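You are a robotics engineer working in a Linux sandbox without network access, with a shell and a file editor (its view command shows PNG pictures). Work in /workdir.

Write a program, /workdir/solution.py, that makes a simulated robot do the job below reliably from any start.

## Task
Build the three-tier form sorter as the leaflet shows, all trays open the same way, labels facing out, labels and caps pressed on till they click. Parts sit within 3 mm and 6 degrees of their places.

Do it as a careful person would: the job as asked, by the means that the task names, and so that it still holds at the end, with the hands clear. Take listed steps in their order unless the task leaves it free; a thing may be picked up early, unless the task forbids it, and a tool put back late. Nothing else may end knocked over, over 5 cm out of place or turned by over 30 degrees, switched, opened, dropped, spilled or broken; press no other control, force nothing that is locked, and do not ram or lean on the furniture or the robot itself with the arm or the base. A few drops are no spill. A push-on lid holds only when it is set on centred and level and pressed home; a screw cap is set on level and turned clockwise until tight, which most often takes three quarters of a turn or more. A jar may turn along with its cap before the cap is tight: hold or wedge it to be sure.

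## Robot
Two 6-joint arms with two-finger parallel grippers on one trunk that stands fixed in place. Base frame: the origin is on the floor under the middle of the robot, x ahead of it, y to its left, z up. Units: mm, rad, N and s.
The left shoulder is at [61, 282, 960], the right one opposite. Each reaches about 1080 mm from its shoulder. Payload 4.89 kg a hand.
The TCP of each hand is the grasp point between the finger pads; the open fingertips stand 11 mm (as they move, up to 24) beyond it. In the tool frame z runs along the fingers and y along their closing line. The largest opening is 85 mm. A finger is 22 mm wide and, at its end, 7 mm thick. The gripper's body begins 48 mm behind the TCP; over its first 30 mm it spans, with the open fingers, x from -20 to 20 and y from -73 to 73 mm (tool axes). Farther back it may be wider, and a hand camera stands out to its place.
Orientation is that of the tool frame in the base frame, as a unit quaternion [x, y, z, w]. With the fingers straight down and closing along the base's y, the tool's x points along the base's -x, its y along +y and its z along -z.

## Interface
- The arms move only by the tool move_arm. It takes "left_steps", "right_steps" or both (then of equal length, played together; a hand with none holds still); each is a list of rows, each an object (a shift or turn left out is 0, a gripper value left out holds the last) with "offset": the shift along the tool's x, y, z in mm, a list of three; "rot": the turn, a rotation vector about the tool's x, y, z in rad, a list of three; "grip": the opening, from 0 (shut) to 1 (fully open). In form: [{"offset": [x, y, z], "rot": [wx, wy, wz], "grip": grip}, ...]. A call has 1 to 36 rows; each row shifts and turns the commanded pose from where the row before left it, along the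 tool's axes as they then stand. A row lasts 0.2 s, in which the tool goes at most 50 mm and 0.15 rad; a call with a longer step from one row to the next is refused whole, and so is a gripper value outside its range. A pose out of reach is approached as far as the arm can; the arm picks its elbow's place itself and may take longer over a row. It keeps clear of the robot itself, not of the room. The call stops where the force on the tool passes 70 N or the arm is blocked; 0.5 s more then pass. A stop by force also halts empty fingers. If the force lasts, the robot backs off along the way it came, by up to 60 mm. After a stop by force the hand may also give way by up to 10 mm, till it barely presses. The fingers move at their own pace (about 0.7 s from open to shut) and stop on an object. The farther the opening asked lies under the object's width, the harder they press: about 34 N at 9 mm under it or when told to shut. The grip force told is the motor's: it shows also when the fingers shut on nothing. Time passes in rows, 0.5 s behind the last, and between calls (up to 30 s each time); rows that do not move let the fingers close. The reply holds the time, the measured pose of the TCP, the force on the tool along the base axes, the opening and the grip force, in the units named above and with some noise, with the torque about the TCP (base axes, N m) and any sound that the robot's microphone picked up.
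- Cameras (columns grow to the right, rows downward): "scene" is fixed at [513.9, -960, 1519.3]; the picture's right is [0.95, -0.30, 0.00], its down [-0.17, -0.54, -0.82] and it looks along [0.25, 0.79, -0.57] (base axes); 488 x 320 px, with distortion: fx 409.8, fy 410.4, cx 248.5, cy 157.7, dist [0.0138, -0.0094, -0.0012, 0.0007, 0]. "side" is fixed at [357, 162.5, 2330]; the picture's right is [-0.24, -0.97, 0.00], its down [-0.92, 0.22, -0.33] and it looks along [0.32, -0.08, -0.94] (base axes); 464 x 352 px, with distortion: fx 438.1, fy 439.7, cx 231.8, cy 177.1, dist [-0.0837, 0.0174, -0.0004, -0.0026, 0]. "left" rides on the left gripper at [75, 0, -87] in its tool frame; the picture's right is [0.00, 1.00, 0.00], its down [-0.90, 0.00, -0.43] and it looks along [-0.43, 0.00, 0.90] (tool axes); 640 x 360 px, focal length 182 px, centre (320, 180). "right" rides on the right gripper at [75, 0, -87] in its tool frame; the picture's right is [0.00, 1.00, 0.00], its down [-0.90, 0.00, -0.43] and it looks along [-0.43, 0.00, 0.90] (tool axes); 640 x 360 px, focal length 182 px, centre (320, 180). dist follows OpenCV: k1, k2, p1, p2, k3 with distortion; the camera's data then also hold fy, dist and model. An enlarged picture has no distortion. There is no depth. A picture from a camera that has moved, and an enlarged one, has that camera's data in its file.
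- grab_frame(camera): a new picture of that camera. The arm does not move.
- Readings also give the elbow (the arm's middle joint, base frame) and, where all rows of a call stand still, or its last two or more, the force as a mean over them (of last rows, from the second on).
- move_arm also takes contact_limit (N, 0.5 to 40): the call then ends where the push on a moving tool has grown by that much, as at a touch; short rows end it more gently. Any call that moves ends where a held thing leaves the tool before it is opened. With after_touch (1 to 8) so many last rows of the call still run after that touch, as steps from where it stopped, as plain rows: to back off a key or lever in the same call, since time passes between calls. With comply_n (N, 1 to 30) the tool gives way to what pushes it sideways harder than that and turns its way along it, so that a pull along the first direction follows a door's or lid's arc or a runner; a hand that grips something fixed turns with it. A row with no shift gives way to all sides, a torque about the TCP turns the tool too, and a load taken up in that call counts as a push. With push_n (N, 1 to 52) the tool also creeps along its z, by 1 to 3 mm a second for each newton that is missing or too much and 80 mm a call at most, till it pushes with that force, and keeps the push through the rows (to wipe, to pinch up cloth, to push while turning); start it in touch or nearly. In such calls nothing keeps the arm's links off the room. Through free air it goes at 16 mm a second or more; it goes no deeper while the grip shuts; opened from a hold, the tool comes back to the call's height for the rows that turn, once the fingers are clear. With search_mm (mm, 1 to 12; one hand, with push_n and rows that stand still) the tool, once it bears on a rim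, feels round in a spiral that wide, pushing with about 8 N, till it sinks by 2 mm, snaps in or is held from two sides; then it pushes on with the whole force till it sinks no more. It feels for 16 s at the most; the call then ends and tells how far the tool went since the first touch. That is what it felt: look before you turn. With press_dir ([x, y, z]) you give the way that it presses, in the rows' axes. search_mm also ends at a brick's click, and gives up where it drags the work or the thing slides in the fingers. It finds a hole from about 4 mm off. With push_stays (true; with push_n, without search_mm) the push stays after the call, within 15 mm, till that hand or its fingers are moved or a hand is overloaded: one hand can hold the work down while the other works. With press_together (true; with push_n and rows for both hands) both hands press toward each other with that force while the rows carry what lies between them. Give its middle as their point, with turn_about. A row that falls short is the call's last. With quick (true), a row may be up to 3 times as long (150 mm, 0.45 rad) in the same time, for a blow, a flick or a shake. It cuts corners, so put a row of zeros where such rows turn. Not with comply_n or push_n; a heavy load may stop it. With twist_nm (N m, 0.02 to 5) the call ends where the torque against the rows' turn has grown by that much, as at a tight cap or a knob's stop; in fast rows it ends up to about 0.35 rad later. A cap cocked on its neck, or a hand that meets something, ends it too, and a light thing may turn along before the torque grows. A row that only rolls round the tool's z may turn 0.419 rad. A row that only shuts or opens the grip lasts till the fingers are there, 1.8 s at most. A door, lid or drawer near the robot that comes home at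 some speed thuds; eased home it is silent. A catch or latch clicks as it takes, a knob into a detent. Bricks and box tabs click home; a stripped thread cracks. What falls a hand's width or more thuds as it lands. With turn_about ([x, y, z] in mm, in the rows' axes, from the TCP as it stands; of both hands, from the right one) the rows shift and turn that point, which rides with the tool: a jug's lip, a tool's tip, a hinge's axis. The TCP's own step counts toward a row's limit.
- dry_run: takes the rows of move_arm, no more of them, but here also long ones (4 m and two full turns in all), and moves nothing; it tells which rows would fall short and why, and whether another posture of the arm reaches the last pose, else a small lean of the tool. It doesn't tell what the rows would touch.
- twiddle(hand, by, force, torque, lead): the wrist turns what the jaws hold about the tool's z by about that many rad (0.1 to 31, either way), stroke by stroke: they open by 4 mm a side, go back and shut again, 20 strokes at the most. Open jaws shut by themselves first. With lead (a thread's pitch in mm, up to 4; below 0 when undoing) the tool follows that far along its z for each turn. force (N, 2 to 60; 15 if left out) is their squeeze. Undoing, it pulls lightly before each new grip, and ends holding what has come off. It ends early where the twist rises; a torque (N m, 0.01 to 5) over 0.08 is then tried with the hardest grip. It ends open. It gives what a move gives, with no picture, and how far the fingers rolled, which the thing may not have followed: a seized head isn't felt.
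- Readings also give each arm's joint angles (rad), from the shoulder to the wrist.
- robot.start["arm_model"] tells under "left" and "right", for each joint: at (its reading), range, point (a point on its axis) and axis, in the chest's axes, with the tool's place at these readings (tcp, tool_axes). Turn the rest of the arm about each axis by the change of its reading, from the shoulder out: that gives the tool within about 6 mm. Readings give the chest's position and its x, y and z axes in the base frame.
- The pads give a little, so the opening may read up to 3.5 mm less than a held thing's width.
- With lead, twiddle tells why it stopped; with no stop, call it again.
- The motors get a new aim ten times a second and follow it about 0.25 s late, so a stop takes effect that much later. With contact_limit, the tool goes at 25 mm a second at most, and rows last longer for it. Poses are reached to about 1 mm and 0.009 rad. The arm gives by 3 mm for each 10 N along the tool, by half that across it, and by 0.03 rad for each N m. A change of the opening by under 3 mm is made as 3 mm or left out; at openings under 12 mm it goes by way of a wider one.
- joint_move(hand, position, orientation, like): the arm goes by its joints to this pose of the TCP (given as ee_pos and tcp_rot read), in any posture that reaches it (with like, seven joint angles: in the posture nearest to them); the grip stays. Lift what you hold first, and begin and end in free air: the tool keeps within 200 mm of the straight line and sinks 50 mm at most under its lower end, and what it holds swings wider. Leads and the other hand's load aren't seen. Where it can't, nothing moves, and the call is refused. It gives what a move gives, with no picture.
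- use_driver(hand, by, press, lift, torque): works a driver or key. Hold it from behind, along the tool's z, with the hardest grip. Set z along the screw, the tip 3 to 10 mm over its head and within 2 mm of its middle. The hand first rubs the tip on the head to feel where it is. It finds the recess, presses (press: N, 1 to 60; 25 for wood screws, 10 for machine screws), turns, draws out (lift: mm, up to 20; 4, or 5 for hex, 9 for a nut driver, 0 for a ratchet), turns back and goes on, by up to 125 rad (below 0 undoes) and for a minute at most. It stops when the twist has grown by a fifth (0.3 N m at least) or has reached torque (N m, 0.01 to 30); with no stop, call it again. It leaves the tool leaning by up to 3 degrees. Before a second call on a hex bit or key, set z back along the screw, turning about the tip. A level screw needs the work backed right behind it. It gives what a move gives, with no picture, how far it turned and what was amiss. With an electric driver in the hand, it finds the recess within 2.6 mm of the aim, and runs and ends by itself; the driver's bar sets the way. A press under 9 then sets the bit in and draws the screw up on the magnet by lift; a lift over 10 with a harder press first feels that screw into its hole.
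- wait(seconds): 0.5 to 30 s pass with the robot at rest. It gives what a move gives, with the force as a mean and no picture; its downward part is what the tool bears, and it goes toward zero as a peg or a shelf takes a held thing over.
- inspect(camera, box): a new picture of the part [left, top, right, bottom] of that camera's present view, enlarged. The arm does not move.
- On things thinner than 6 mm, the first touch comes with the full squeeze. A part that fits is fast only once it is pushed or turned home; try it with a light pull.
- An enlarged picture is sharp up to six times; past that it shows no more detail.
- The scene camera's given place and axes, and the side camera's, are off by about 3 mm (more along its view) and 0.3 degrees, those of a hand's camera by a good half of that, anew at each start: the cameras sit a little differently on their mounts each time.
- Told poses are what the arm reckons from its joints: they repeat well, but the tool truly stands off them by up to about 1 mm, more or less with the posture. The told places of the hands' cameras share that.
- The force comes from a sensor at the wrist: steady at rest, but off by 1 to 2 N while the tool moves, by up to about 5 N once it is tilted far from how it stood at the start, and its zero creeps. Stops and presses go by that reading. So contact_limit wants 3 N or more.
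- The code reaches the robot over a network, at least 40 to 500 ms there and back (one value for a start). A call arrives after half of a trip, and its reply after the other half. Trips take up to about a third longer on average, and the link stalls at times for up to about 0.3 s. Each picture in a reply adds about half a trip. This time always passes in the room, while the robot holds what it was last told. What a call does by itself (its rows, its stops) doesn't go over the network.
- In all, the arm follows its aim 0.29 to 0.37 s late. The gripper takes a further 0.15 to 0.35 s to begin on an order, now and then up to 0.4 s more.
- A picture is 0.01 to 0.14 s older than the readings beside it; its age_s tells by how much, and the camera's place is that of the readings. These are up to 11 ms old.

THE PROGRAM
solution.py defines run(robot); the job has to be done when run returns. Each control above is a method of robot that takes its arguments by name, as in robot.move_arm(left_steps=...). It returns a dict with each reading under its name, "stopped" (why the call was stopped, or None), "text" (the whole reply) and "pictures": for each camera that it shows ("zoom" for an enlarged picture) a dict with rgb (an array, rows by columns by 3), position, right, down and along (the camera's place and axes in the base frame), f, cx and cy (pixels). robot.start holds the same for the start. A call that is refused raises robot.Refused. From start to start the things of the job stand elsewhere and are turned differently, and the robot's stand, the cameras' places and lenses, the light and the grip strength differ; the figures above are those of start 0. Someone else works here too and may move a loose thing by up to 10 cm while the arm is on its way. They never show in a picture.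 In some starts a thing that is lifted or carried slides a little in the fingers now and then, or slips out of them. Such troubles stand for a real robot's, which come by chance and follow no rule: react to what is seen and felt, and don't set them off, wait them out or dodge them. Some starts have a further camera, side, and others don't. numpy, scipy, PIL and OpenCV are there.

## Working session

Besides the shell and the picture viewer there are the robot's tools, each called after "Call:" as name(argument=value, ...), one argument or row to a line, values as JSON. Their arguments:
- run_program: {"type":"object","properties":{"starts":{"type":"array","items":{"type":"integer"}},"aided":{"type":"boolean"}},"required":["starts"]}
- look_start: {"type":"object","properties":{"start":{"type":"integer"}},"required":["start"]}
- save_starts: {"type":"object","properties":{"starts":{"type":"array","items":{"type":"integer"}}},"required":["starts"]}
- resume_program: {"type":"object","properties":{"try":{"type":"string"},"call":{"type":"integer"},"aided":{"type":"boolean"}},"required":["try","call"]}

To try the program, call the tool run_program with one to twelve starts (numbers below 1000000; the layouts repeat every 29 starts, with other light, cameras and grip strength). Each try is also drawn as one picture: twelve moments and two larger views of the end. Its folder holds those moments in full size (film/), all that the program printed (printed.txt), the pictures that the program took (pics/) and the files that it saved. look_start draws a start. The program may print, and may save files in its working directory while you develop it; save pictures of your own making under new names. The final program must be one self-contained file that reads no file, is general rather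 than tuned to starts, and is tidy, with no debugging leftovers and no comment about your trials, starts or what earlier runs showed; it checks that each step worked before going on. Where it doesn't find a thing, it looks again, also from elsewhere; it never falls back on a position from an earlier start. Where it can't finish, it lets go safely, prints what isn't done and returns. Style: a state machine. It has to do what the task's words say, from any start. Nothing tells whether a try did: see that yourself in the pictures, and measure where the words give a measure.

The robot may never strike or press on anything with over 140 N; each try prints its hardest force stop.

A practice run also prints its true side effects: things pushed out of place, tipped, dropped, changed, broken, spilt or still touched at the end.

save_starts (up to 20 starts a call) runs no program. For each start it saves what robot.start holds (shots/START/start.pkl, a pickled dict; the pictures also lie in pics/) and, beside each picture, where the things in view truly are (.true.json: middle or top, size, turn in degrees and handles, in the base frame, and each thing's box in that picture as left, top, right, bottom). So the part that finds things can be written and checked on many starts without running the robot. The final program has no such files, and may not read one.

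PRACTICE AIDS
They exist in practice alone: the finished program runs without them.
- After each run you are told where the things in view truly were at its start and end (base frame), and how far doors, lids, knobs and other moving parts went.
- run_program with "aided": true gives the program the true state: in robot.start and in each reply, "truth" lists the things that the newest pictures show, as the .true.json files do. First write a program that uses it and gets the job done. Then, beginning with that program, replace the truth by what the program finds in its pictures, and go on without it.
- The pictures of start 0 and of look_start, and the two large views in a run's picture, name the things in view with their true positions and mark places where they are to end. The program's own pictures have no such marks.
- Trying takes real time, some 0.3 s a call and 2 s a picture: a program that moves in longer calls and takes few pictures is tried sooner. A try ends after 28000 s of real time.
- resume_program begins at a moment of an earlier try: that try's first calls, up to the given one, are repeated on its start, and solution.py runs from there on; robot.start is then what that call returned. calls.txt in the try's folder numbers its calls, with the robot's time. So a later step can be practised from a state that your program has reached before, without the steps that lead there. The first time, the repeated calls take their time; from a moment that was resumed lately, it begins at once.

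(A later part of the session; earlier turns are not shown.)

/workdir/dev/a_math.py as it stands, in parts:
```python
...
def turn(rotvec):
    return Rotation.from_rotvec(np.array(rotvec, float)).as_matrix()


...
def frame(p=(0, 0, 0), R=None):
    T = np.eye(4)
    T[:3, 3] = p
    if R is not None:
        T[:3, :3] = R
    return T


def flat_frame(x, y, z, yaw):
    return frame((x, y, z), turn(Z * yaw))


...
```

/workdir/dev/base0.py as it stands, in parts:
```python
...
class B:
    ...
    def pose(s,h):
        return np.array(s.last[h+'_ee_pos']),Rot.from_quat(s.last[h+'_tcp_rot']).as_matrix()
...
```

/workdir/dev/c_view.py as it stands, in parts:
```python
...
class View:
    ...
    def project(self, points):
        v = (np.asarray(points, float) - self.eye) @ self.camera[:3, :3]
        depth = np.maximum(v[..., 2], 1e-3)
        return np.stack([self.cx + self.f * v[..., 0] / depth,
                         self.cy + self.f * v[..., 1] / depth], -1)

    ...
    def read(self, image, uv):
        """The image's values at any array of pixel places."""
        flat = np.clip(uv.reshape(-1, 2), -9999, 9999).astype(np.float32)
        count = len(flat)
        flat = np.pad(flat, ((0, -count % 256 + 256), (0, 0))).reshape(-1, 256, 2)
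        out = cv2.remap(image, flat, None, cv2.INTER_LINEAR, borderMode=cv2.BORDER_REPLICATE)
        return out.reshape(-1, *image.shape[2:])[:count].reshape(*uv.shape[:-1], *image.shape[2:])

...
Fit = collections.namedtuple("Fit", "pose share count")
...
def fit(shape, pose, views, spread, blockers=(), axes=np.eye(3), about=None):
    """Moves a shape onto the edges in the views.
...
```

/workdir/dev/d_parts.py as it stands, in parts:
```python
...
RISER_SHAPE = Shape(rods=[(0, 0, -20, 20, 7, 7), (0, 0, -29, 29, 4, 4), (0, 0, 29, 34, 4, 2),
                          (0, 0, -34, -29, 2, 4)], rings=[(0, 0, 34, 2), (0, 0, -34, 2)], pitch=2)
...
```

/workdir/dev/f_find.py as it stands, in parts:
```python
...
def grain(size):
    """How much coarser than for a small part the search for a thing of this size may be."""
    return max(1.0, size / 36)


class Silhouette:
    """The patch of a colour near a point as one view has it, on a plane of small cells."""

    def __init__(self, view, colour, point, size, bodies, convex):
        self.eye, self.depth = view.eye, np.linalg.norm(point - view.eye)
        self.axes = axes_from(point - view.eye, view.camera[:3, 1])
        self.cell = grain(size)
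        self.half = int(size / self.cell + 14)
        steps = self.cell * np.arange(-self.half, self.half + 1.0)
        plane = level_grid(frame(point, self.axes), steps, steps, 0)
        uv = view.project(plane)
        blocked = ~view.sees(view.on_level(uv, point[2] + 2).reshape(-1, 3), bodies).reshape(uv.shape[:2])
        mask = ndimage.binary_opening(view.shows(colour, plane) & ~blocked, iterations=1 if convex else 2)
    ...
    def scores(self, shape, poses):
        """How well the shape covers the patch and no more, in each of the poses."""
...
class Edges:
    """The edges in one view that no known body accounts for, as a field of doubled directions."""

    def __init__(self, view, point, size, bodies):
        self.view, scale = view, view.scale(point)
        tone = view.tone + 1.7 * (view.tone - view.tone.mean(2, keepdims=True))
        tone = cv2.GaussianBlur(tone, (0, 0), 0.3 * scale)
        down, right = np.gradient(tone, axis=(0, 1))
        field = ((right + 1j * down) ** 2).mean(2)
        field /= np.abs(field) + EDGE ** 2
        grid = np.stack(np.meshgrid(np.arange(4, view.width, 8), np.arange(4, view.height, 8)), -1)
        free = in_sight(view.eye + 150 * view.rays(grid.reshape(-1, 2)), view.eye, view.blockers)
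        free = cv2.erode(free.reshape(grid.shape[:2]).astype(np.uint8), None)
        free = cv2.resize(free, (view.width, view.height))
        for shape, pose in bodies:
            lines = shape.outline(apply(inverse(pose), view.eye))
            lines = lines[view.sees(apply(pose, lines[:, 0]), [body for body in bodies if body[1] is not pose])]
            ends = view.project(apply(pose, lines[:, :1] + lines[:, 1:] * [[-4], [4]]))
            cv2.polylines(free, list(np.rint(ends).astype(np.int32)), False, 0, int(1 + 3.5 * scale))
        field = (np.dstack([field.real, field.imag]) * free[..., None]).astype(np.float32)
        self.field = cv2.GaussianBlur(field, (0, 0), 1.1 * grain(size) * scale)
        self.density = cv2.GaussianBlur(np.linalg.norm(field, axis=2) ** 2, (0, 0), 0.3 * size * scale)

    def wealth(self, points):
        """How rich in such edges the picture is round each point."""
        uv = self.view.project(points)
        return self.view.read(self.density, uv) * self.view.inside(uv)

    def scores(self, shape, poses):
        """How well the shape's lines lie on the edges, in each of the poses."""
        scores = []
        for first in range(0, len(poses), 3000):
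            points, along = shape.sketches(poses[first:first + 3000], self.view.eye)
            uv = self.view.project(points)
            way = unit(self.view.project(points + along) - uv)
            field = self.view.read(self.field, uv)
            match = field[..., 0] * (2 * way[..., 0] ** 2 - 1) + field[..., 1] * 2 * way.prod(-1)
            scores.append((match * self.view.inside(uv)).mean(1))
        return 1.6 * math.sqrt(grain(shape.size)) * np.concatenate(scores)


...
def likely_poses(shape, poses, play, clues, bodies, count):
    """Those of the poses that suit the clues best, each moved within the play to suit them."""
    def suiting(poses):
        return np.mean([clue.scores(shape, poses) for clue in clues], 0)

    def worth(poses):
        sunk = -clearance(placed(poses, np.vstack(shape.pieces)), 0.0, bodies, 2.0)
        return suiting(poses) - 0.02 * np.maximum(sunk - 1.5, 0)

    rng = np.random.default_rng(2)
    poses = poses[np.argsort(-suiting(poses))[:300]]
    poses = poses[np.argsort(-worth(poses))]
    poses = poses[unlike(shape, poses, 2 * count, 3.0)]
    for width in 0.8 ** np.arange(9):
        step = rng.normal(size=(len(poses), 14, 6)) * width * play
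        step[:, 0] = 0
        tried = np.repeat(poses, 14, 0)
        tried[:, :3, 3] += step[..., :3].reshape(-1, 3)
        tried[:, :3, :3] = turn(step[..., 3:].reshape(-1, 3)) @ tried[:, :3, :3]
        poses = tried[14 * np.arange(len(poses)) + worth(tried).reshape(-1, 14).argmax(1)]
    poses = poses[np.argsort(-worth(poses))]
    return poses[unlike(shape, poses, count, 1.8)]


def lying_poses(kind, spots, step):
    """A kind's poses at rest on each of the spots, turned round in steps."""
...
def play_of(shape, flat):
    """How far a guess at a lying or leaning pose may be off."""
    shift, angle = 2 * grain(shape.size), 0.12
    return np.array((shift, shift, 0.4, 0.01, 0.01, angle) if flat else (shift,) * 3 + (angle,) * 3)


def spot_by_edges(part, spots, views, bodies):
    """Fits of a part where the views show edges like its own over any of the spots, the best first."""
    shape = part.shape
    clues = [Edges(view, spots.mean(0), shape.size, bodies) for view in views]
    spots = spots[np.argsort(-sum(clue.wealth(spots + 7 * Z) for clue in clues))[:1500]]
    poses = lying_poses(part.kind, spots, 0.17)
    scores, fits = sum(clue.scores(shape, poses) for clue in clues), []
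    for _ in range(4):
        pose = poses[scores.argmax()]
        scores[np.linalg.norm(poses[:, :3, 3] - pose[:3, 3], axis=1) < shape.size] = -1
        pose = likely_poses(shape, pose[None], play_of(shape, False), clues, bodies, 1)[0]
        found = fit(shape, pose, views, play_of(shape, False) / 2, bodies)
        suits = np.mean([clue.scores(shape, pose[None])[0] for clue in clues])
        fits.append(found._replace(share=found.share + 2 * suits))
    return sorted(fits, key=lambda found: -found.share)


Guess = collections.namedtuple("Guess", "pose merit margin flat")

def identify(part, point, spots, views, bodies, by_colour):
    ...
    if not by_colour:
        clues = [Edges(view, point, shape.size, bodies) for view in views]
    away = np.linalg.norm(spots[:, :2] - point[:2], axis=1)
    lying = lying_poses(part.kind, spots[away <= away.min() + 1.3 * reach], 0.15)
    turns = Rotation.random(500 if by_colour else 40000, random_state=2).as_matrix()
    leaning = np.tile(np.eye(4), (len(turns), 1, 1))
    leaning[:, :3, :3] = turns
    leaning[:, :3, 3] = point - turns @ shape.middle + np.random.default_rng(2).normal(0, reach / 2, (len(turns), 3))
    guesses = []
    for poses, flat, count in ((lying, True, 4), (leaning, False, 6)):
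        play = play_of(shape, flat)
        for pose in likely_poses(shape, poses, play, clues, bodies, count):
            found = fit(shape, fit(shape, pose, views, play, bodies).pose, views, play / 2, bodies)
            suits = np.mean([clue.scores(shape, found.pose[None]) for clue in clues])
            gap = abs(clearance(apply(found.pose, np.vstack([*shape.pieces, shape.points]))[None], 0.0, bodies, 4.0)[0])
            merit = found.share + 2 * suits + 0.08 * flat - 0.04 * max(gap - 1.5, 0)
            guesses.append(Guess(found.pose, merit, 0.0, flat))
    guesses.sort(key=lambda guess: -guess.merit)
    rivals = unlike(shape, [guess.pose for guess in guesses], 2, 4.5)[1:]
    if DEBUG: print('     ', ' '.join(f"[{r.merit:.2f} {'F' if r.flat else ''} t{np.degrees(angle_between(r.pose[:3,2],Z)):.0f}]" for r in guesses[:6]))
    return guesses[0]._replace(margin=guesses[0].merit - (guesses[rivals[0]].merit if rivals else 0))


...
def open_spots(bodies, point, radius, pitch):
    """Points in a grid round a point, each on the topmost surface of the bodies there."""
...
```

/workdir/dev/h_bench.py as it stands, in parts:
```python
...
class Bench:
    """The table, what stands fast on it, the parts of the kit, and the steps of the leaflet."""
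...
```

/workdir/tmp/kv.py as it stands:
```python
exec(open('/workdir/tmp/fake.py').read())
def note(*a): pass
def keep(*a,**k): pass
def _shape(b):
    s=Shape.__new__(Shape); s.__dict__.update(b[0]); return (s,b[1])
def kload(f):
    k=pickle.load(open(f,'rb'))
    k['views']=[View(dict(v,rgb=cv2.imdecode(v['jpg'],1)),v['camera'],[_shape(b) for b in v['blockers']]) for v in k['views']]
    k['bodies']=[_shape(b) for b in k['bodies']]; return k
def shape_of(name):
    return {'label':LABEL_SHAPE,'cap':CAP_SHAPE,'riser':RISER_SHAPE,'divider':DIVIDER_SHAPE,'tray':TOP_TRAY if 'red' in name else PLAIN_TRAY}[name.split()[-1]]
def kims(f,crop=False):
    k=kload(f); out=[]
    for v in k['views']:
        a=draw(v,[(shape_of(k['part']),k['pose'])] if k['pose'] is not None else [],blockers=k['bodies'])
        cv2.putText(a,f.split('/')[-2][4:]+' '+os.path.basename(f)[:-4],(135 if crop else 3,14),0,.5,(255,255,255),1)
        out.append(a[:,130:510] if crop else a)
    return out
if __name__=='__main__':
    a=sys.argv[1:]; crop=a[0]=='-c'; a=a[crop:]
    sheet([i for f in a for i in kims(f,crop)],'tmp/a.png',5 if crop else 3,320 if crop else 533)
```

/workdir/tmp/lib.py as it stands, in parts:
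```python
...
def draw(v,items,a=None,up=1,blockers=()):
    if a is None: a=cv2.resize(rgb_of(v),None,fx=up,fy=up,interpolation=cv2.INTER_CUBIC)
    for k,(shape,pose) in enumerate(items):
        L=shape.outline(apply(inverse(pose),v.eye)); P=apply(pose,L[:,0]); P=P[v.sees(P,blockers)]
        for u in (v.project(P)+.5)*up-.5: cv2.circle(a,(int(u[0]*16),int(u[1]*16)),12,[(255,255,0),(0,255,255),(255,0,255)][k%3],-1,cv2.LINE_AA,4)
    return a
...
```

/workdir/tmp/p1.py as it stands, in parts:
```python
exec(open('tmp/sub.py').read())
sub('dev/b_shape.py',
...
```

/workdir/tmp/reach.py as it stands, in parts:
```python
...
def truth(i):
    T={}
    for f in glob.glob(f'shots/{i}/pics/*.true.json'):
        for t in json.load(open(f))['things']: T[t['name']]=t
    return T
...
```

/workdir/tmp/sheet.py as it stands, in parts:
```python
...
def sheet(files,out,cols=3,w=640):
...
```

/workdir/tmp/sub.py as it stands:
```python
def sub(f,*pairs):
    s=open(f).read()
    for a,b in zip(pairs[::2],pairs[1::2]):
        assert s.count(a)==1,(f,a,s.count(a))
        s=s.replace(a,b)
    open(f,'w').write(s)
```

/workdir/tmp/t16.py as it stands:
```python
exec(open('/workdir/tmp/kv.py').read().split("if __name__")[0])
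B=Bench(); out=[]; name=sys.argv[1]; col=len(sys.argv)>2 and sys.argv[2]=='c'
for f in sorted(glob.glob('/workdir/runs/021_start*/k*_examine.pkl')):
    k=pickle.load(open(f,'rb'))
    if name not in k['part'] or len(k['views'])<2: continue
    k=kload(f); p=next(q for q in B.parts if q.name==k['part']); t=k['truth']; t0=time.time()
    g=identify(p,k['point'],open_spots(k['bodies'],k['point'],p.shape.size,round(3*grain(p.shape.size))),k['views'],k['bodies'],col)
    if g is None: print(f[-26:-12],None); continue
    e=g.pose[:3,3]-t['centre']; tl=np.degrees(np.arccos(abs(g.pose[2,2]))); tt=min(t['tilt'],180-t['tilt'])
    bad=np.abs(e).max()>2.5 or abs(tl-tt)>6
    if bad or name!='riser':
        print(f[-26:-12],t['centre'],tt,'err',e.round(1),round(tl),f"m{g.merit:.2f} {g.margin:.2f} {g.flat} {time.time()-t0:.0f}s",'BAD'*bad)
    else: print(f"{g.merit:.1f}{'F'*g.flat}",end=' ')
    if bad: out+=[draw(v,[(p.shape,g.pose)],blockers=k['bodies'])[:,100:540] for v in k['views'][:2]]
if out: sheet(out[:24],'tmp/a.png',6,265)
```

```bash
cd /workdir && sed -i "s/'BAD'\*bad/'BAD'*bool(bad)/" tmp/t16.py && time python3 tmp/t16.py riser
```

```text
_start11/k0208 [782.0, -256.0, 784.0] 0 err [ 7.5 30.8 19.2] 33 m0.40 0.04 False 2s BAD
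_start11/k0220 [785.0, -127.0, 759.0] 90 err [-5.1 -1.9  5.1] 40 m1.36 0.22 False 2s BAD
_start11/k0226 [736.0, -72.0, 759.0] 90 err [ 0.7 -2.  -3.2] 90 m1.11 0.09 True 2s BAD
_start11/k0232 [822.0, -62.0, 759.0] 90 err [-0.6 -6.2  1.3] 45 m1.14 0.04 False 2s BAD
_start11/k0252 [824.0, 222.0, 747.0] 90 err [-4.9  1.3 -0.4] 90 m0.84 0.10 True 2s BAD
_start11/k0258 [690.0, 242.0, 749.0] 83 err [-6.2  2.  10.5] 55 m1.05 0.15 False 2s BAD
_start11/k0265 [849.0, 360.0, 759.0] 90 err [-2.1 21.1 -2.1] 90 m0.97 0.03 True 2s BAD
_start11/k0271 [832.0, 414.0, 759.0] 90 err [9.8 9.8 2.5] 47 m1.09 0.08 False 2s BAD
_start12/k0200 [780.0, -361.0, 784.0] 0 err [ -4.  -22.6 -24.3] 89 m0.69 0.13 False 2s BAD
_start12/k0206 [792.0, -198.0, 759.0] 90 err [-6.8 28.2 -5.9] 87 m1.26 0.12 False 2s BAD
_start12/k0212 [847.0, -194.0, 759.0] 90 err [-28.8   2.2  -0.3] 89 m1.16 0.05 True 2s BAD
_start12/k0218 [785.0, -157.0, 759.0] 90 err [  2.3 -12.2  -3.7] 81 m1.29 0.02 False 2s BAD
_start12/k0230 [763.0, -34.0, 751.0] 90 err [-1.6 -2.6  3.6] 60 m1.14 0.05 False 2s BAD
_start12/k0238 [892.0, 211.0, 759.0] 90 err [3.6 5.3 3.1] 43 m0.99 0.01 False 2s BAD
_start12/k0244 [779.0, 270.0, 759.0] 90 err [-1.1 -2.7 -4.4] 59 m0.94 0.02 False 2s BAD
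_start12/k0250 [732.0, 382.0, 785.0] 11 err [ 10.1 -18.7  -7.6] 35 m0.51 0.04 False 2s BAD
1_start4/k0208 [817.0, -310.0, 784.0] 0 err [-13.8  26.7   9.5] 73 m0.34 0.01 False 2s BAD
1_start4/k0214 [822.0, -232.0, 759.0] 90 err [-1.3  1.5 -3. ] 90 m0.81 0.07 True 2s BAD
1_start4/k0220 [866.0, -137.0, 759.0] 90 err [-5.8 -4.7 -1.5] 89 m1.06 0.00 True 2s BAD
1_start4/k0233 [739.0, -37.0, 749.0] 84 err [10.4 -1.4 19.2] 50 m0.63 0.03 False 2s BAD
1_start4/k0241 [852.0, 263.0, 759.0] 90 err [5.6 6.7 9.7] 44 m1.02 0.10 False 2s BAD
1_start4/k0253 [748.0, 296.0, 759.0] 90 err [ 1.  -5.5 -0.6] 50 m1.28 0.02 False 2s BAD
1_start4/k0259 [762.0, 422.0, 755.0] 90 err [ -6.8 -13.6  -1.1] 88 m0.95 0.02 True 2s BAD
1_start4/k0265 [759.0, 455.0, 784.0] 0 err [ -3.3 -33.6 -19.3] 73 m1.06 0.13 False 2s BAD
1_start5/k0198 [805.0, -334.0, 784.0] 0 err [  9.   45.8 -14.3] 89 m0.55 0.01 False 2s BAD
1_start5/k0210 [850.0, -165.0, 759.0] 90 err [-5.6 -1.3 -3.4] 90 m1.02 0.06 True 2s BAD
1_start5/k0216 [745.0, -76.0, 753.0] 73 err [-1.8 12.1  0.6] 68 m1.17 0.05 False 2s BAD
1_start5/k0222 [737.0, -50.0, 747.0] 90 err [ 1.1 -7.9  0.2] 90 m1.02 0.08 True 2s BAD
1_start5/k0230 [611.0, 136.0, 747.0] 90 err [ -4.9   8.4 -24.5] 21 m1.14 0.08 False 2s BAD
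1_start5/k0242 [684.0, 258.0, 759.0] 90 err [0.2 2.5 5. ] 64 m1.05 0.00 False 2s BAD
1.0F 1_start5/k0254 [818.0, 333.0, 759.0] 90 err [ 2.7 -1.8 -5.5] 60 m1.12 0.04 False 2s BAD
1_start7/k0196 [893.0, -363.0, 755.0] 90 err [-3.8  8.6 -1.7] 90 m1.28 0.02 True 2s BAD
1_start7/k0202 [882.0, -326.0, 759.0] 90 err [  8.4 -24.   -2.8] 88 m1.19 0.04 True 2s BAD
1_start7/k0208 [783.0, -255.0, 759.0] 90 err [2.3 1.5 1.6] 69 m1.13 0.00 False 2s BAD
1_start7/k0214 [860.0, -232.0, 759.0] 90 err [3.5 9.  7.1] 58 m1.11 0.04 False 2s BAD
1_start7/k0236 [896.0, 203.0, 759.0] 90 err [ 6.1 -0.4 -2.8] 90 m0.98 0.03 True 2s BAD
1_start7/k0242 [787.0, 214.0, 759.0] 90 err [-2.7  6.9  6.2] 61 m1.09 0.01 False 2s BAD
1_start7/k0254 [865.0, 340.0, 755.0] 90 err [-5.1 -2.   7.1] 44 m1.12 0.01 False 2s BAD
1_start7/k0260 [785.0, 342.0, 755.0] 90 err [-7.1  0.6 -0.1] 90 m1.11 0.10 True 2s BAD
1_start8/k0206 [827.0, -244.0, 759.0] 90 err [10.   2.8  5.8] 69 m1.15 0.09 False 2s BAD
1_start8/k0212 [680.0, -169.0, 749.0] 83 err [5.1 8.8 5.6] 65 m0.87 0.04 False 2s BAD
1_start8/k0218 [750.0, -147.0, 747.0] 90 err [-6.8 -5.7  8.1] 66 m0.95 0.01 False 2s BAD
1_start8/k0224 [837.0, -131.0, 747.0] 90 err [  8.    1.8 -29.9] 14 m0.76 0.00 False 2s BAD
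1_start8/k0237 [878.0, 158.0, 759.0] 90 err [-4.7  4.8 -2.6] 90 m0.94 0.10 True 2s BAD
1_start8/k0243 [852.0, 224.0, 759.0] 90 err [ 1.2 -3.9  6.4] 56 m1.20 0.12 False 2s BAD
1_start8/k0255 [756.0, 321.0, 755.0] 90 err [ 2.7 -9.5 -0.2] 88 m1.19 0.02 True 2s BAD
1_start8/k0261 [763.0, 356.0, 784.0] 0 err [ -4.1 -33.8 -21.4] 49 m1.32 0.01 False 2s BAD
real	1m36.204s
user	1m30.999s
sys	0m6.617s
```

```bash
cd /workdir && cat > tmp/t17.py <<'E'
exec(open('/workdir/tmp/kv.py').read().split("if __name__")[0])
out=[]
for f in ['11/k0226','4/k0220','5/k0230','7/k0196']:
    k=kload(f'/workdir/runs/021_start{f}_examine.pkl'); t=k['truth']
    E=[Edges(v,k['point'],35,k['bodies']) for v in k['views']]
    P=np.array([flat_frame(*t['centre'],y)@frame(R=turn(Y*np.pi/2)) for y in np.arange(0,3.14,.02)])
    sc=sum(e.scores(RISER_SHAPE,P) for e in E)/3; T=P[sc.argmax()]; print(t['yaw'],np.degrees(sc.argmax()*.02),sc.max(),fit(RISER_SHAPE,T,k['views'],(.5,.5,.5,.01,.01,.02),k['bodies'])[1:])
    for v,e in list(zip(k['views'],E))[:2]:
        u=v.project(T[:3,3]).astype(int).clip(130,(510,230)); c=lambda a:a[u[1]-130:u[1]+130,u[0]-130:u[0]+130]
        out+=[c(draw(v,[(RISER_SHAPE,T)])),c(np.dstack([np.linalg.norm(e.field,axis=2)*255]*3).astype(np.uint8))]
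sheet(out,'tmp/a.png',4,330)
E
python3 tmp/t17.py
```

```text
0.0 5.729577951308233 0.4545422175057501 (np.float64(0.10435752198983521), 379)
-48.0 122.61296815799618 0.4304468444408031 (np.float64(0.09601229023598169), 369)
141.0 140.9476176021825 0.4120819019203352 (np.float64(0.0678520410462309), 379)
96.0 90.52733163067008 0.4921323980276823 (np.float64(0.15078549359810417), 242)
```

View /workdir/tmp/a.png

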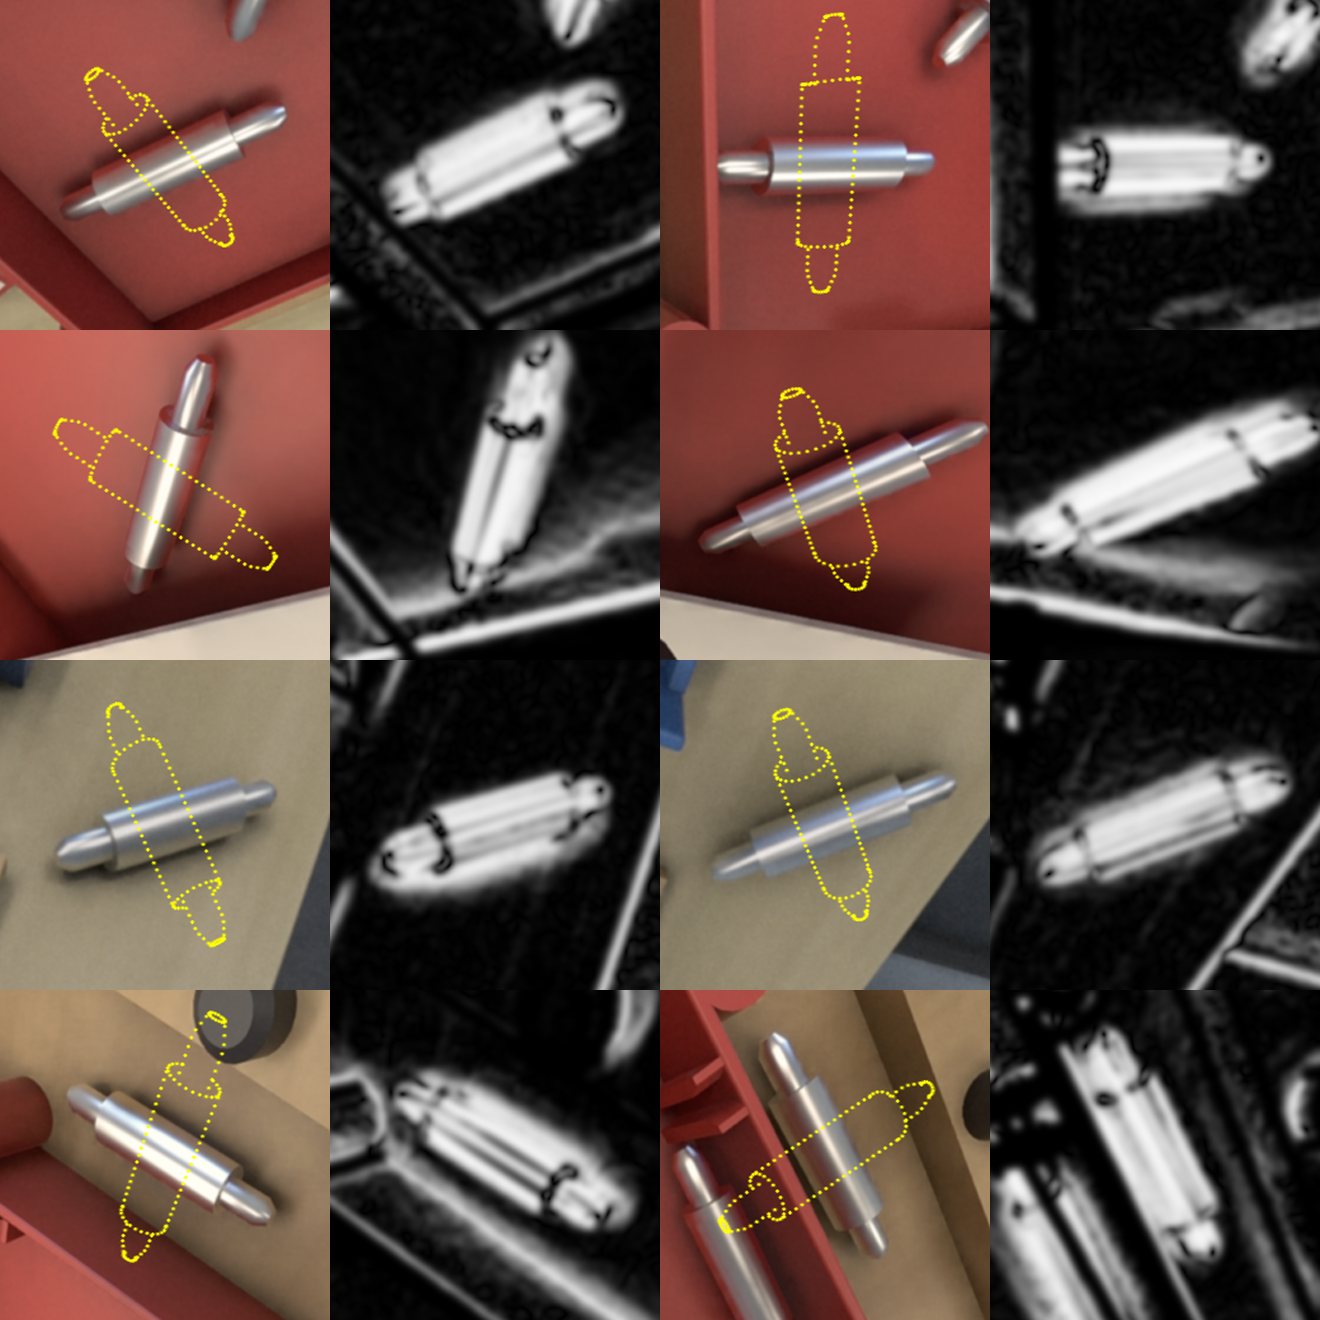

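```bash
cd /workdir && sed -i 's/field = ((right + 1j \* down) \*\* 2).mean(2)/field = ((down - 1j * right) ** 2).mean(2)/' dev/f_find.py && (python3 tmp/t16.py label > tmp/o1.txt; python3 tmp/t16.py divider >> tmp/o1.txt;  python3 tmp/t16.py divider c >> tmp/o1.txt) & cd /workdir; sleep 1; python3 tmp/t16.py riser; wait; echo; cat tmp/o1.txt
```

```text
_start11/k0208 [782.0, -256.0, 784.0] 0 err [ 9.  39.2  0.4] 89 m0.71 0.07 False 3s BAD
2.1F 2.7 2.6F 1.9F 2.0 2.2F 2.3 _start12/k0200 [780.0, -361.0, 784.0] 0 err [-14.9  16.8 -30.1] 89 m0.84 0.12 True 3s BAD
2.5F 2.6F _start12/k0218 [785.0, -157.0, 759.0] 90 err [  7.3 -41.1  -0.3] 90 m2.76 0.52 True 3s BAD
2.6F 2.6F 2.6F 1.3 1_start4/k0208 [817.0, -310.0, 784.0] 0 err [ 7.1 24.6  9. ] 86 m0.87 0.14 False 3s BAD
2.1F 2.4 2.0 2.3 2.5 2.3F 1_start4/k0265 [759.0, 455.0, 784.0] 0 err [  3.7 -32.7 -29. ] 89 m2.13 0.65 True 3s BAD
1_start5/k0198 [805.0, -334.0, 784.0] 0 err [-11.7  21.2 -13.4] 84 m0.71 0.17 False 3s BAD
2.7 1.9 1.9F 2.5 2.5F 2.4F 2.5F 2.6F 2.2F 2.7F 2.7F 2.5 2.6 2.4F 2.3F 2.6F 2.2 2.2F 1.9F 2.1F 2.6F 2.4F 1_start8/k0261 [763.0, 356.0, 784.0] 0 err [ -8.  -34.4 -29.4] 90 m2.48 0.79 True 3s BAD

_start11/k0214 [807.0, -159.0, 761.0] 69 err [-0.2 -0.2  1.7] 83 m2.34 1.07 False 2s BAD
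_start12/k0224 [878.0, -35.0, 766.0] 85 err [ -4.1 -10.2   2.6] 84 m2.45 0.87 False 2s BAD
1_start4/k0227 [891.0, -93.0, 786.0] 90 err [-12.1 -22.7 -17.1] 1 m1.34 0.35 True 2s BAD
1_start5/k0204 [828.0, -283.0, 767.0] 25 err [-0.4  0.6  0.5] 25 m3.05 1.19 False 2s 
1_start7/k0220 [904.0, -34.0, 765.0] 89 err [ 0.  -0.9 -0.7] 89 m2.84 1.11 False 2s 
1_start8/k0200 [790.0, -486.0, 768.0] 0 err [-0.8  0.2 -0.4] 1 m2.13 0.75 True 2s 
_start11/k0214 [807.0, -159.0, 761.0] 69 err [ 0.1 -0.1 -0. ] 70 m2.31 1.10 False 1s 
_start12/k0224 [878.0, -35.0, 766.0] 85 err [ 7.5 -8.  -2.9] 1 m-0.41 0.66 True 1s BAD
1_start4/k0227 None
1_start5/k0204 [828.0, -283.0, 767.0] 25 err [0.3 9.5 0.9] 1 m1.07 0.20 True 1s BAD
1_start7/k0220 [904.0, -34.0, 765.0] 89 err [ -2.9  12.8 -20.6] 89 m0.55 0.51 True 1s BAD
1_start8/k0200 [790.0, -486.0, 768.0] 0 err [ 36.8 -46.3  93.3] 58 m0.58 0.13 False 1s BADTraceback (most recent call last):
  File "/workdir/tmp/t16.py", line 6, in <module>
    k=kload(f); p=next(q for q in B.parts if q.name==k['part']); t=k['truth']; t0=time.time()
                                                                   ~^^^^^^^^^
KeyError: 'truth'
```

```bash
cd /workdir && python3 - <<'E'
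exec(open('tmp/sub.py').read())
sub('dev/f_find.py',
'''    for width in 0.8 ** np.arange(9):
        step = rng.normal(size=(len(poses), 14, 6)) * width * play
        step[:, 0] = 0
        tried = np.repeat(poses, 14, 0)
''','''    first, trials = clues[0].effort
    for width in 0.8 ** np.arange(first, 9):
        step = rng.normal(size=(len(poses), trials, 6)) * width * play
        step[:, 0] = 0
        tried = np.repeat(poses, trials, 0)
''','''        poses = tried[14 * np.arange(len(poses)) + worth(tried).reshape(-1, 14).argmax(1)]''',
'''        poses = tried[trials * np.arange(len(poses)) + worth(tried).reshape(-1, trials).argmax(1)]''',
'''on a plane of small cells."""
''','''on a plane of small cells."""

    effort = 0, 14
''','''as a field of doubled directions."""
''','''as a field of doubled directions."""

    effort = -4, 80
''',
'''    guesses = []
    for poses, flat, count in ((lying, True, 4), (leaning, False, 6)):''','''    guesses = []
    for poses, flat, count in [(lying, True, 4), (leaning, False, 6)] + [(lying, False, 3)] * (not by_colour):''')
sub('tmp/t16.py',"if name not in k['part']","if 'truth' not in k or name not in k['part']","tt=min(t['tilt'],180-t['tilt'])","tt=min(t['tilt'],180-t['tilt']); f=f.replace('_start',' ')+' '*0")
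E
cat > tmp/t18.py <<'E'
exec(open('/workdir/tmp/kv.py').read().split("if __name__")[0])
B=Bench(); name=sys.argv[1]; good=[]; false=[]
for d in sorted(glob.glob('/workdir/runs/021_start*')):
    T=json.load(open(d+'/truth.json')); p=next(q for q in B.parts if name in q.name)
    C=np.array([t['centre'] for t in T if name in t['name']]); best=np.zeros(len(C)); A=np.array([t['centre'] for t in T if 'tray' not in t['name']])
    for f in sorted(glob.glob(d+'/k*_search.pkl')):
        k=kload(f)
        if len(k['views'])<2: continue
        for g in spot_by_edges(p,open_spots(k['bodies'],k['spot'],135,round(3*grain(p.shape.size))),k['views'],k['bodies']):
            e=np.linalg.norm(C-g.pose[:3,3],axis=1)
            if e.min()<p.shape.size*.5: best[e.argmin()]=max(best[e.argmin()],g.share)
            elif np.linalg.norm(A-g.pose[:3,3],axis=1).min()>50: false.append((round(float(g.share),2),f[-19:-11],g.pose[:3,3].round().astype(int).tolist()))
    print(d[-7:],' '.join(f"{b:.1f}@{c[2]:.0f}" for b,c in zip(best,C)))
print(sorted(false)[::-1][:12]); print(np.percentile([f[0] for f in false],[50,75,90,95]))
E
(python3 tmp/t16.py label > tmp/o1.txt; python3 tmp/t16.py divider >> tmp/o1.txt;python3 tmp/t18.py divider >> tmp/o1.txt) 2>&1 & time python3 tmp/t18.py riser; python3 tmp/t18.py label; wait; cat tmp/o1.txt
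```

```text
start11 2.2@759 2.9@759 2.4@749 2.4@759 2.6@759 0.0@747 2.6@759 0.0@784
start12 0.0@785 2.6@759 2.6@751 0.0@759 2.9@759 2.3@759 2.5@759 0.0@784
_start4 2.6@759 2.2@759 2.6@755 2.4@759 2.6@749 0.0@784 2.2@759 0.0@784
_start5 0.0@759 2.8@759 2.4@747 2.6@759 2.1@747 0.0@759 1.9@753 0.0@784
_start7 2.6@759 0.0@759 2.4@755 0.0@759 2.1@759 2.7@755 2.5@759 2.8@755
_start8 1.8@759 2.6@747 2.7@755 2.5@759 2.5@749 0.0@784 2.5@747 2.8@759
[(2.65, 't4/k0198', [760, 683, 746]), (2.58, '12/k0178', [817, -408, 756]), (2.57, 't4/k0198', [997, 694, 750]), (2.51, '12/k0192', [1075, 594, 741]), (2.48, '11/k0200', [952, 743, 747]), (2.47, 't7/k0189', [883, 595, 739]), (2.47, 't4/k0198', [818, 687, 743]), (2.42, '12/k0192', [867, 598, 757]), (2.41, '11/k0200', [733, 730, 744]), (2.4, 't8/k0193', [834, 565, 745]), (2.4, 't4/k0198', [861, 694, 735]), (2.4, '11/k0200', [853, 736, 748])]
[1.58 1.83 2.4  2.47]
start11 2.3@750 1.8@763 3.0@746
start12 2.2@758 2.8@754 2.7@758
_start4 0.0@746 2.7@762 2.8@746
_start5 2.9@750 2.7@769 2.9@746
_start7 0.0@751 2.3@758 3.0@754
_start8 2.6@750 0.0@758 3.2@758
[(2.63, '11/k0200', [958, 743, 747]), (2.59, 't4/k0198', [898, 691, 744]), (2.58, '11/k0173', [641, 721, 752]), (2.57, 't4/k0198', [991, 696, 745]), (2.57, 't4/k0198', [826, 687, 743]), (2.57, 't4/k0198', [777, 675, 762]), (2.56, '11/k0200', [771, 730, 749]), (2.55, '11/k0173', [704, 725, 750]), (2.51, '11/k0173', [572, 721, 743]), (2.43, '12/k0192', [1081, 588, 749]), (2.41, '11/k0200', [799, 732, 748]), (2.39, '11/k0200', [852, 734, 751])]
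[1.73 2.02 2.39 2.57]
s/021 11/k0240 [738.0, 13.0, 746.0] 90 err [-0.8  0.2 -2. ] 88 m2.19 0.44 False 3s 
s/021 11/k0246 [787.0, 172.0, 750.0] 90 err [-0.6 -0.6 -0.8] 90 m2.18 0.66 False 3s 
s/021 11/k0277 [764.0, 486.0, 763.0] 89 err [-0.6  0.  -0.6] 89 m2.04 0.95 False 3s 
s/021 12/k0256 [937.0, 428.0, 758.0] 0 err [-0.2  0.1 -0.5] 0 m2.40 0.79 True 3s 
s/021 12/k0262 [847.0, 432.0, 758.0] 0 err [0.1 0.  0.2] 2 m1.66 0.49 True 3s 
s/021 12/k0268 [717.0, 442.0, 754.0] 90 err [24.9 -2.6 -0.1] 88 m2.33 0.96 True 3s BAD
ns/021 4/k0247 [710.0, 286.0, 762.0] 0 err [ 0.8 -0.2  0. ] 1 m2.28 0.74 True 3s 
ns/021 4/k0271 [1074.0, 458.0, 746.0] 90 err [ 0.3 -0.8 -0.1] 89 m2.64 1.07 True 3s 
ns/021 4/k0277 [656.0, 550.0, 746.0] 90 err [ 0.8 -0.5 -0.2] 90 m2.30 1.54 True 3s 
ns/021 5/k0236 [763.0, 148.0, 750.0] 0 err [-0.4 -0.7  1. ] 0 m2.34 0.82 True 3s 
ns/021 5/k0260 [664.0, 412.0, 769.0] 80 err [-0.7 -0.4  1.1] 80 m2.02 0.64 False 3s 
ns/021 5/k0266 [669.0, 593.0, 746.0] 90 err [ 0.3 -0.9  0.6] 90 m2.37 1.49 True 3s 
ns/021 7/k0230 [880.0, 115.0, 751.0] 69 err [0.5 0.8 0.2] 69 m2.32 0.36 False 3s 
ns/021 7/k0248 [859.0, 276.0, 758.0] 90 err [ 0.2 -0.1 -0.6] 89 m1.95 0.45 False 3s 
ns/021 7/k0266 [707.0, 426.0, 754.0] 90 err [ 0.4  0.5 -0. ] 87 m2.35 0.81 True 3s 
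ns/021 8/k0230 [745.0, -74.0, 750.0] 90 err [-0.9 -0.1 -0. ] 90 m2.38 1.37 True 3s 
ns/021 8/k0249 [700.0, 246.0, 758.0] 90 err [-0.8  0.2 -0.4] 90 m2.16 0.49 True 3s 
ns/021 8/k0267 [788.0, 405.0, 758.0] 0 err [ 0.2  0.3 -0.1] 2 m1.03 0.12 True 3s 
s/021 11/k0214 [807.0, -159.0, 761.0] 69 err [ 0.1 -0.1 -0. ] 69 m2.51 1.05 False 3s 
s/021 12/k0224 [878.0, -35.0, 766.0] 85 err [ 0.2 -0.9  0.2] 84 m2.84 1.05 False 3s 
ns/021 4/k0227 [891.0, -93.0, 786.0] 90 err [-16.  -13.5 -19.5] 28 m1.63 0.32 False 4s BAD
ns/021 5/k0204 [828.0, -283.0, 767.0] 25 err [-0.4  0.6  0.5] 25 m3.03 1.08 False 3s 
ns/021 7/k0220 [904.0, -34.0, 765.0] 89 err [ 0.  -0.9 -0.7] 89 m2.88 1.12 False 3s 
ns/021 8/k0200 [790.0, -486.0, 768.0] 0 err [-0.7 -0.2 -0.3] 0 m2.14 0.54 True 3s 
start11 0.0@761
start12 3.4@766
_start4 0.0@786
_start5 0.0@767
_start7 3.1@765
_start8 2.1@768
[(4.8, 't4/k0198', [929, 687, 748]), (4.8, 't4/k0198', [819, 684, 740]), (4.51, '12/k0192', [988, 590, 750]), (4.5, '11/k0200', [791, 727, 750]), (4.48, '11/k0173', [667, 719, 750]), (4.45, '11/k0200', [904, 731, 756]), (4.41, '12/k0192', [1084, 596, 732]), (4.23, 't7/k0189', [1008, 572, 771]), (4.17, 't7/k0189', [925, 569, 776]), (4.08, 't5/k0170', [715, 641, 757]), (3.89, 't4/k0198', [1029, 700, 731]), (3.67, 't7/k0189', [865, 393, 763])]
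[2.08 2.62 3.29 4.16]
real	1m1.568s
user	0m57.207s
sys	0m3.268s
```

```bash
cd /workdir && python3 - <<'E'
exec(open('tmp/sub.py').read())
s=open('dev/f_find.py').read()
a=s.index('def spot_by_edges'); b=s.index('Guess = coll')
s=s[:a]+'''def prominence(shape, poses, clues):
    """How much better the shape suits the edges in each pose than one length before and behind it."""
    extent = shape.most - shape.least
    length = extent * (extent == extent.max())
    return np.mean([sum(weight * clue.scores(shape, poses @ frame(way * length))
                        for way, weight in ((0, 1), (-1, -0.5), (1, -0.5))) for clue in clues], 0)


def spot_by_edges(part, spots, views, bodies):
    """The likeliest poses, each with its merit, of a part that lies over any of the spots."""
    shape = part.shape
    clues = [Edges(view, spots.mean(0), shape.size, bodies) for view in views]
    if shape.size > 50:
        spots = np.vstack([spots + lift * Z for lift in (0, 12, 24, 34)])
    spots = spots[np.argsort(-sum(clue.wealth(spots + 5 * Z) for clue in clues))[:2000]]
    poses = lying_poses(part.kind, spots, 0.17)
    poses = poses[np.argsort(-sum(clue.scores(shape, poses) for clue in clues))[:8000]]
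    scores, found = prominence(shape, poses, clues), []
    for _ in range(5):
        pose = poses[scores.argmax()]
        scores[np.linalg.norm(poses[:, :3, 3] - pose[:3, 3], axis=1) < 0.7 * shape.size] = -9
        pose = likely_poses(shape, pose[None], play_of(shape, False), clues, bodies, 1)[0]
        pose, share, _ = fit(shape, pose, views, play_of(shape, False) / 2, bodies)
        found.append((share + 2 * prominence(shape, pose[None], clues)[0], pose))
    return sorted(found, key=lambda each: -each[0])


'''+s[b:]
s=s.replace('''            suits = np.mean([clue.scores(shape, found.pose[None]) for clue in clues])
            gap''','''            suits = np.mean([clue.scores(shape, found.pose[None]) for clue in clues] if by_colour
                            else prominence(shape, found.pose[None], clues))
            gap''').replace('1.6 * math.sqrt(grain(shape.size)) * np','1.6 * np')
open('dev/f_find.py','w').write(s)
sub('tmp/t18.py','''            e=np.l''','''            g=Fit(g[1],g[0],0); e=np.l''')
E
(python3 tmp/t18.py divider > tmp/o1.txt;python3 tmp/t16.py riser >> tmp/o1.txt) 2>&1 & time python3 tmp/t18.py riser; python3 tmp/t18.py label; wait; cat tmp/o1.txt
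```

```text
start11 1.9@759 2.9@759 2.3@749 2.1@759 2.9@759 0.0@747 2.6@759 0.0@784
start12 0.0@785 2.7@759 2.6@751 0.0@759 2.9@759 2.4@759 2.4@759 0.0@784
_start4 2.6@759 2.3@759 2.2@755 2.6@759 2.5@749 0.0@784 1.4@759 1.2@784
_start5 0.0@759 2.4@759 2.4@747 2.5@759 1.8@747 0.0@759 1.8@753 0.0@784
_start7 2.7@759 0.0@759 2.3@755 0.0@759 2.2@759 2.4@755 2.7@759 1.9@755
_start8 1.5@759 2.1@747 2.6@755 2.5@759 2.4@749 0.0@784 2.8@747 2.8@759
[(2.14, '12/k0178', [817, -408, 756]), (2.01, '11/k0173', [708, 457, 748]), (1.87, '12/k0178', [789, -406, 760]), (1.8, '12/k0174', [818, -406, 758]), (1.67, '12/k0152', [788, -419, 765]), (1.56, '11/k0173', [707, 463, 759]), (1.53, 't4/k0160', [816, -122, 766]), (1.52, '12/k0178', [1010, -240, 752]), (1.51, '12/k0152', [805, -406, 759]), (1.49, 't4/k0190', [1031, 275, 747]), (1.46, 't4/k0190', [910, 279, 753]), (1.44, 't7/k0157', [771, -619, 745])]
[0.95 1.17 1.4  1.53]
start11 2.1@750 1.8@763 2.7@746
start12 1.7@758 2.5@754 2.0@758
_start4 0.0@746 2.4@762 2.7@746
_start5 2.5@750 0.0@769 2.8@746
_start7 0.0@751 2.2@758 2.8@754
_start8 2.5@750 0.0@758 2.9@758
[(1.88, '12/k0178', [808, -403, 758]), (1.81, '12/k0178', [795, -405, 755]), (1.64, '11/k0173', [697, 461, 754]), (1.58, 't5/k0181', [1048, -119, 754]), (1.49, 't8/k0175', [850, -477, 767]), (1.43, 't4/k0190', [1031, 272, 763]), (1.39, 't5/k0175', [918, -348, 762]), (1.38, 't4/k0184', [1062, -146, 756]), (1.38, '12/k0182', [1075, 28, 747]), (1.33, '12/k0152', [783, -405, 753]), (1.32, '12/k0178', [827, -385, 765]), (1.31, 't4/k0198', [870, 473, 766])]
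[0.95 1.12 1.31 1.41]
start11 1.2@761
start12 2.4@766
_start4 0.0@786
_start5 0.0@767
_start7 2.3@765
_start8 1.7@768
[(2.41, '11/k0173', [639, 704, 778]), (2.01, 't5/k0170', [720, 626, 786]), (1.97, '12/k0192', [919, 591, 757]), (1.96, 't7/k0189', [867, 393, 765]), (1.96, 't4/k0198', [916, 666, 790]), (1.96, '11/k0196', [767, 293, 757]), (1.95, '11/k0200', [782, 711, 782]), (1.9, 't5/k0191', [763, 636, 775]), (1.89, 't4/k0174', [739, 533, 781]), (1.88, 't4/k0198', [836, 675, 762]), (1.87, 't4/k0198', [950, 689, 746]), (1.87, '12/k0182', [830, -128, 762])]
[1.27 1.55 1.78 1.88]
s/021 11/k0208 [782.0, -256.0, 784.0] 0 err [ 1.9 34.   4.6] 85 m0.52 0.06 False 5s BAD
2.2F 2.9 2.8F 1.7F 2.0F 2.1F 2.3 s/021 12/k0200 [780.0, -361.0, 784.0] 0 err [-26.7  16.8 -30.5] 90 m0.62 0.07 True 6s BAD
2.6F 2.6F s/021 12/k0218 [785.0, -157.0, 759.0] 90 err [  7.3 -41.1  -0.2] 90 m2.75 0.52 True 7s BAD
2.6F 2.7F 2.6F 1.3 ns/021 4/k0208 [817.0, -310.0, 784.0] 0 err [ 2.1 23.5  7.5] 86 m0.64 0.10 False 5s BAD
1.8F 2.4 2.0 2.3 2.5F 2.2F ns/021 4/k0265 [759.0, 455.0, 784.0] 0 err [  3.6 -32.7 -29.7] 90 m2.15 0.66 True 5s BAD
ns/021 5/k0198 [805.0, -334.0, 784.0] 0 err [  8.4  47.4 -31.4] 90 m0.64 0.10 True 5s BAD
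2.7 1.9 ns/021 5/k0222 [737.0, -50.0, 747.0] 90 err [  7.3 -26.2   5.6] 73 m1.90 0.18 False 5s BAD
2.5 2.4F 2.4F 2.6F 2.6F 2.0F 2.8F 2.8F 2.6F 2.7F 2.4F 2.3F 2.6 2.2 2.4F 1.9F 2.0 2.5 2.4F ns/021 8/k0261 [763.0, 356.0, 784.0] 0 err [ -8.  -34.4 -29.4] 90 m2.42 0.53 True 4s BAD
real	1m50.762s
user	1m38.184s
sys	0m7.416s
```

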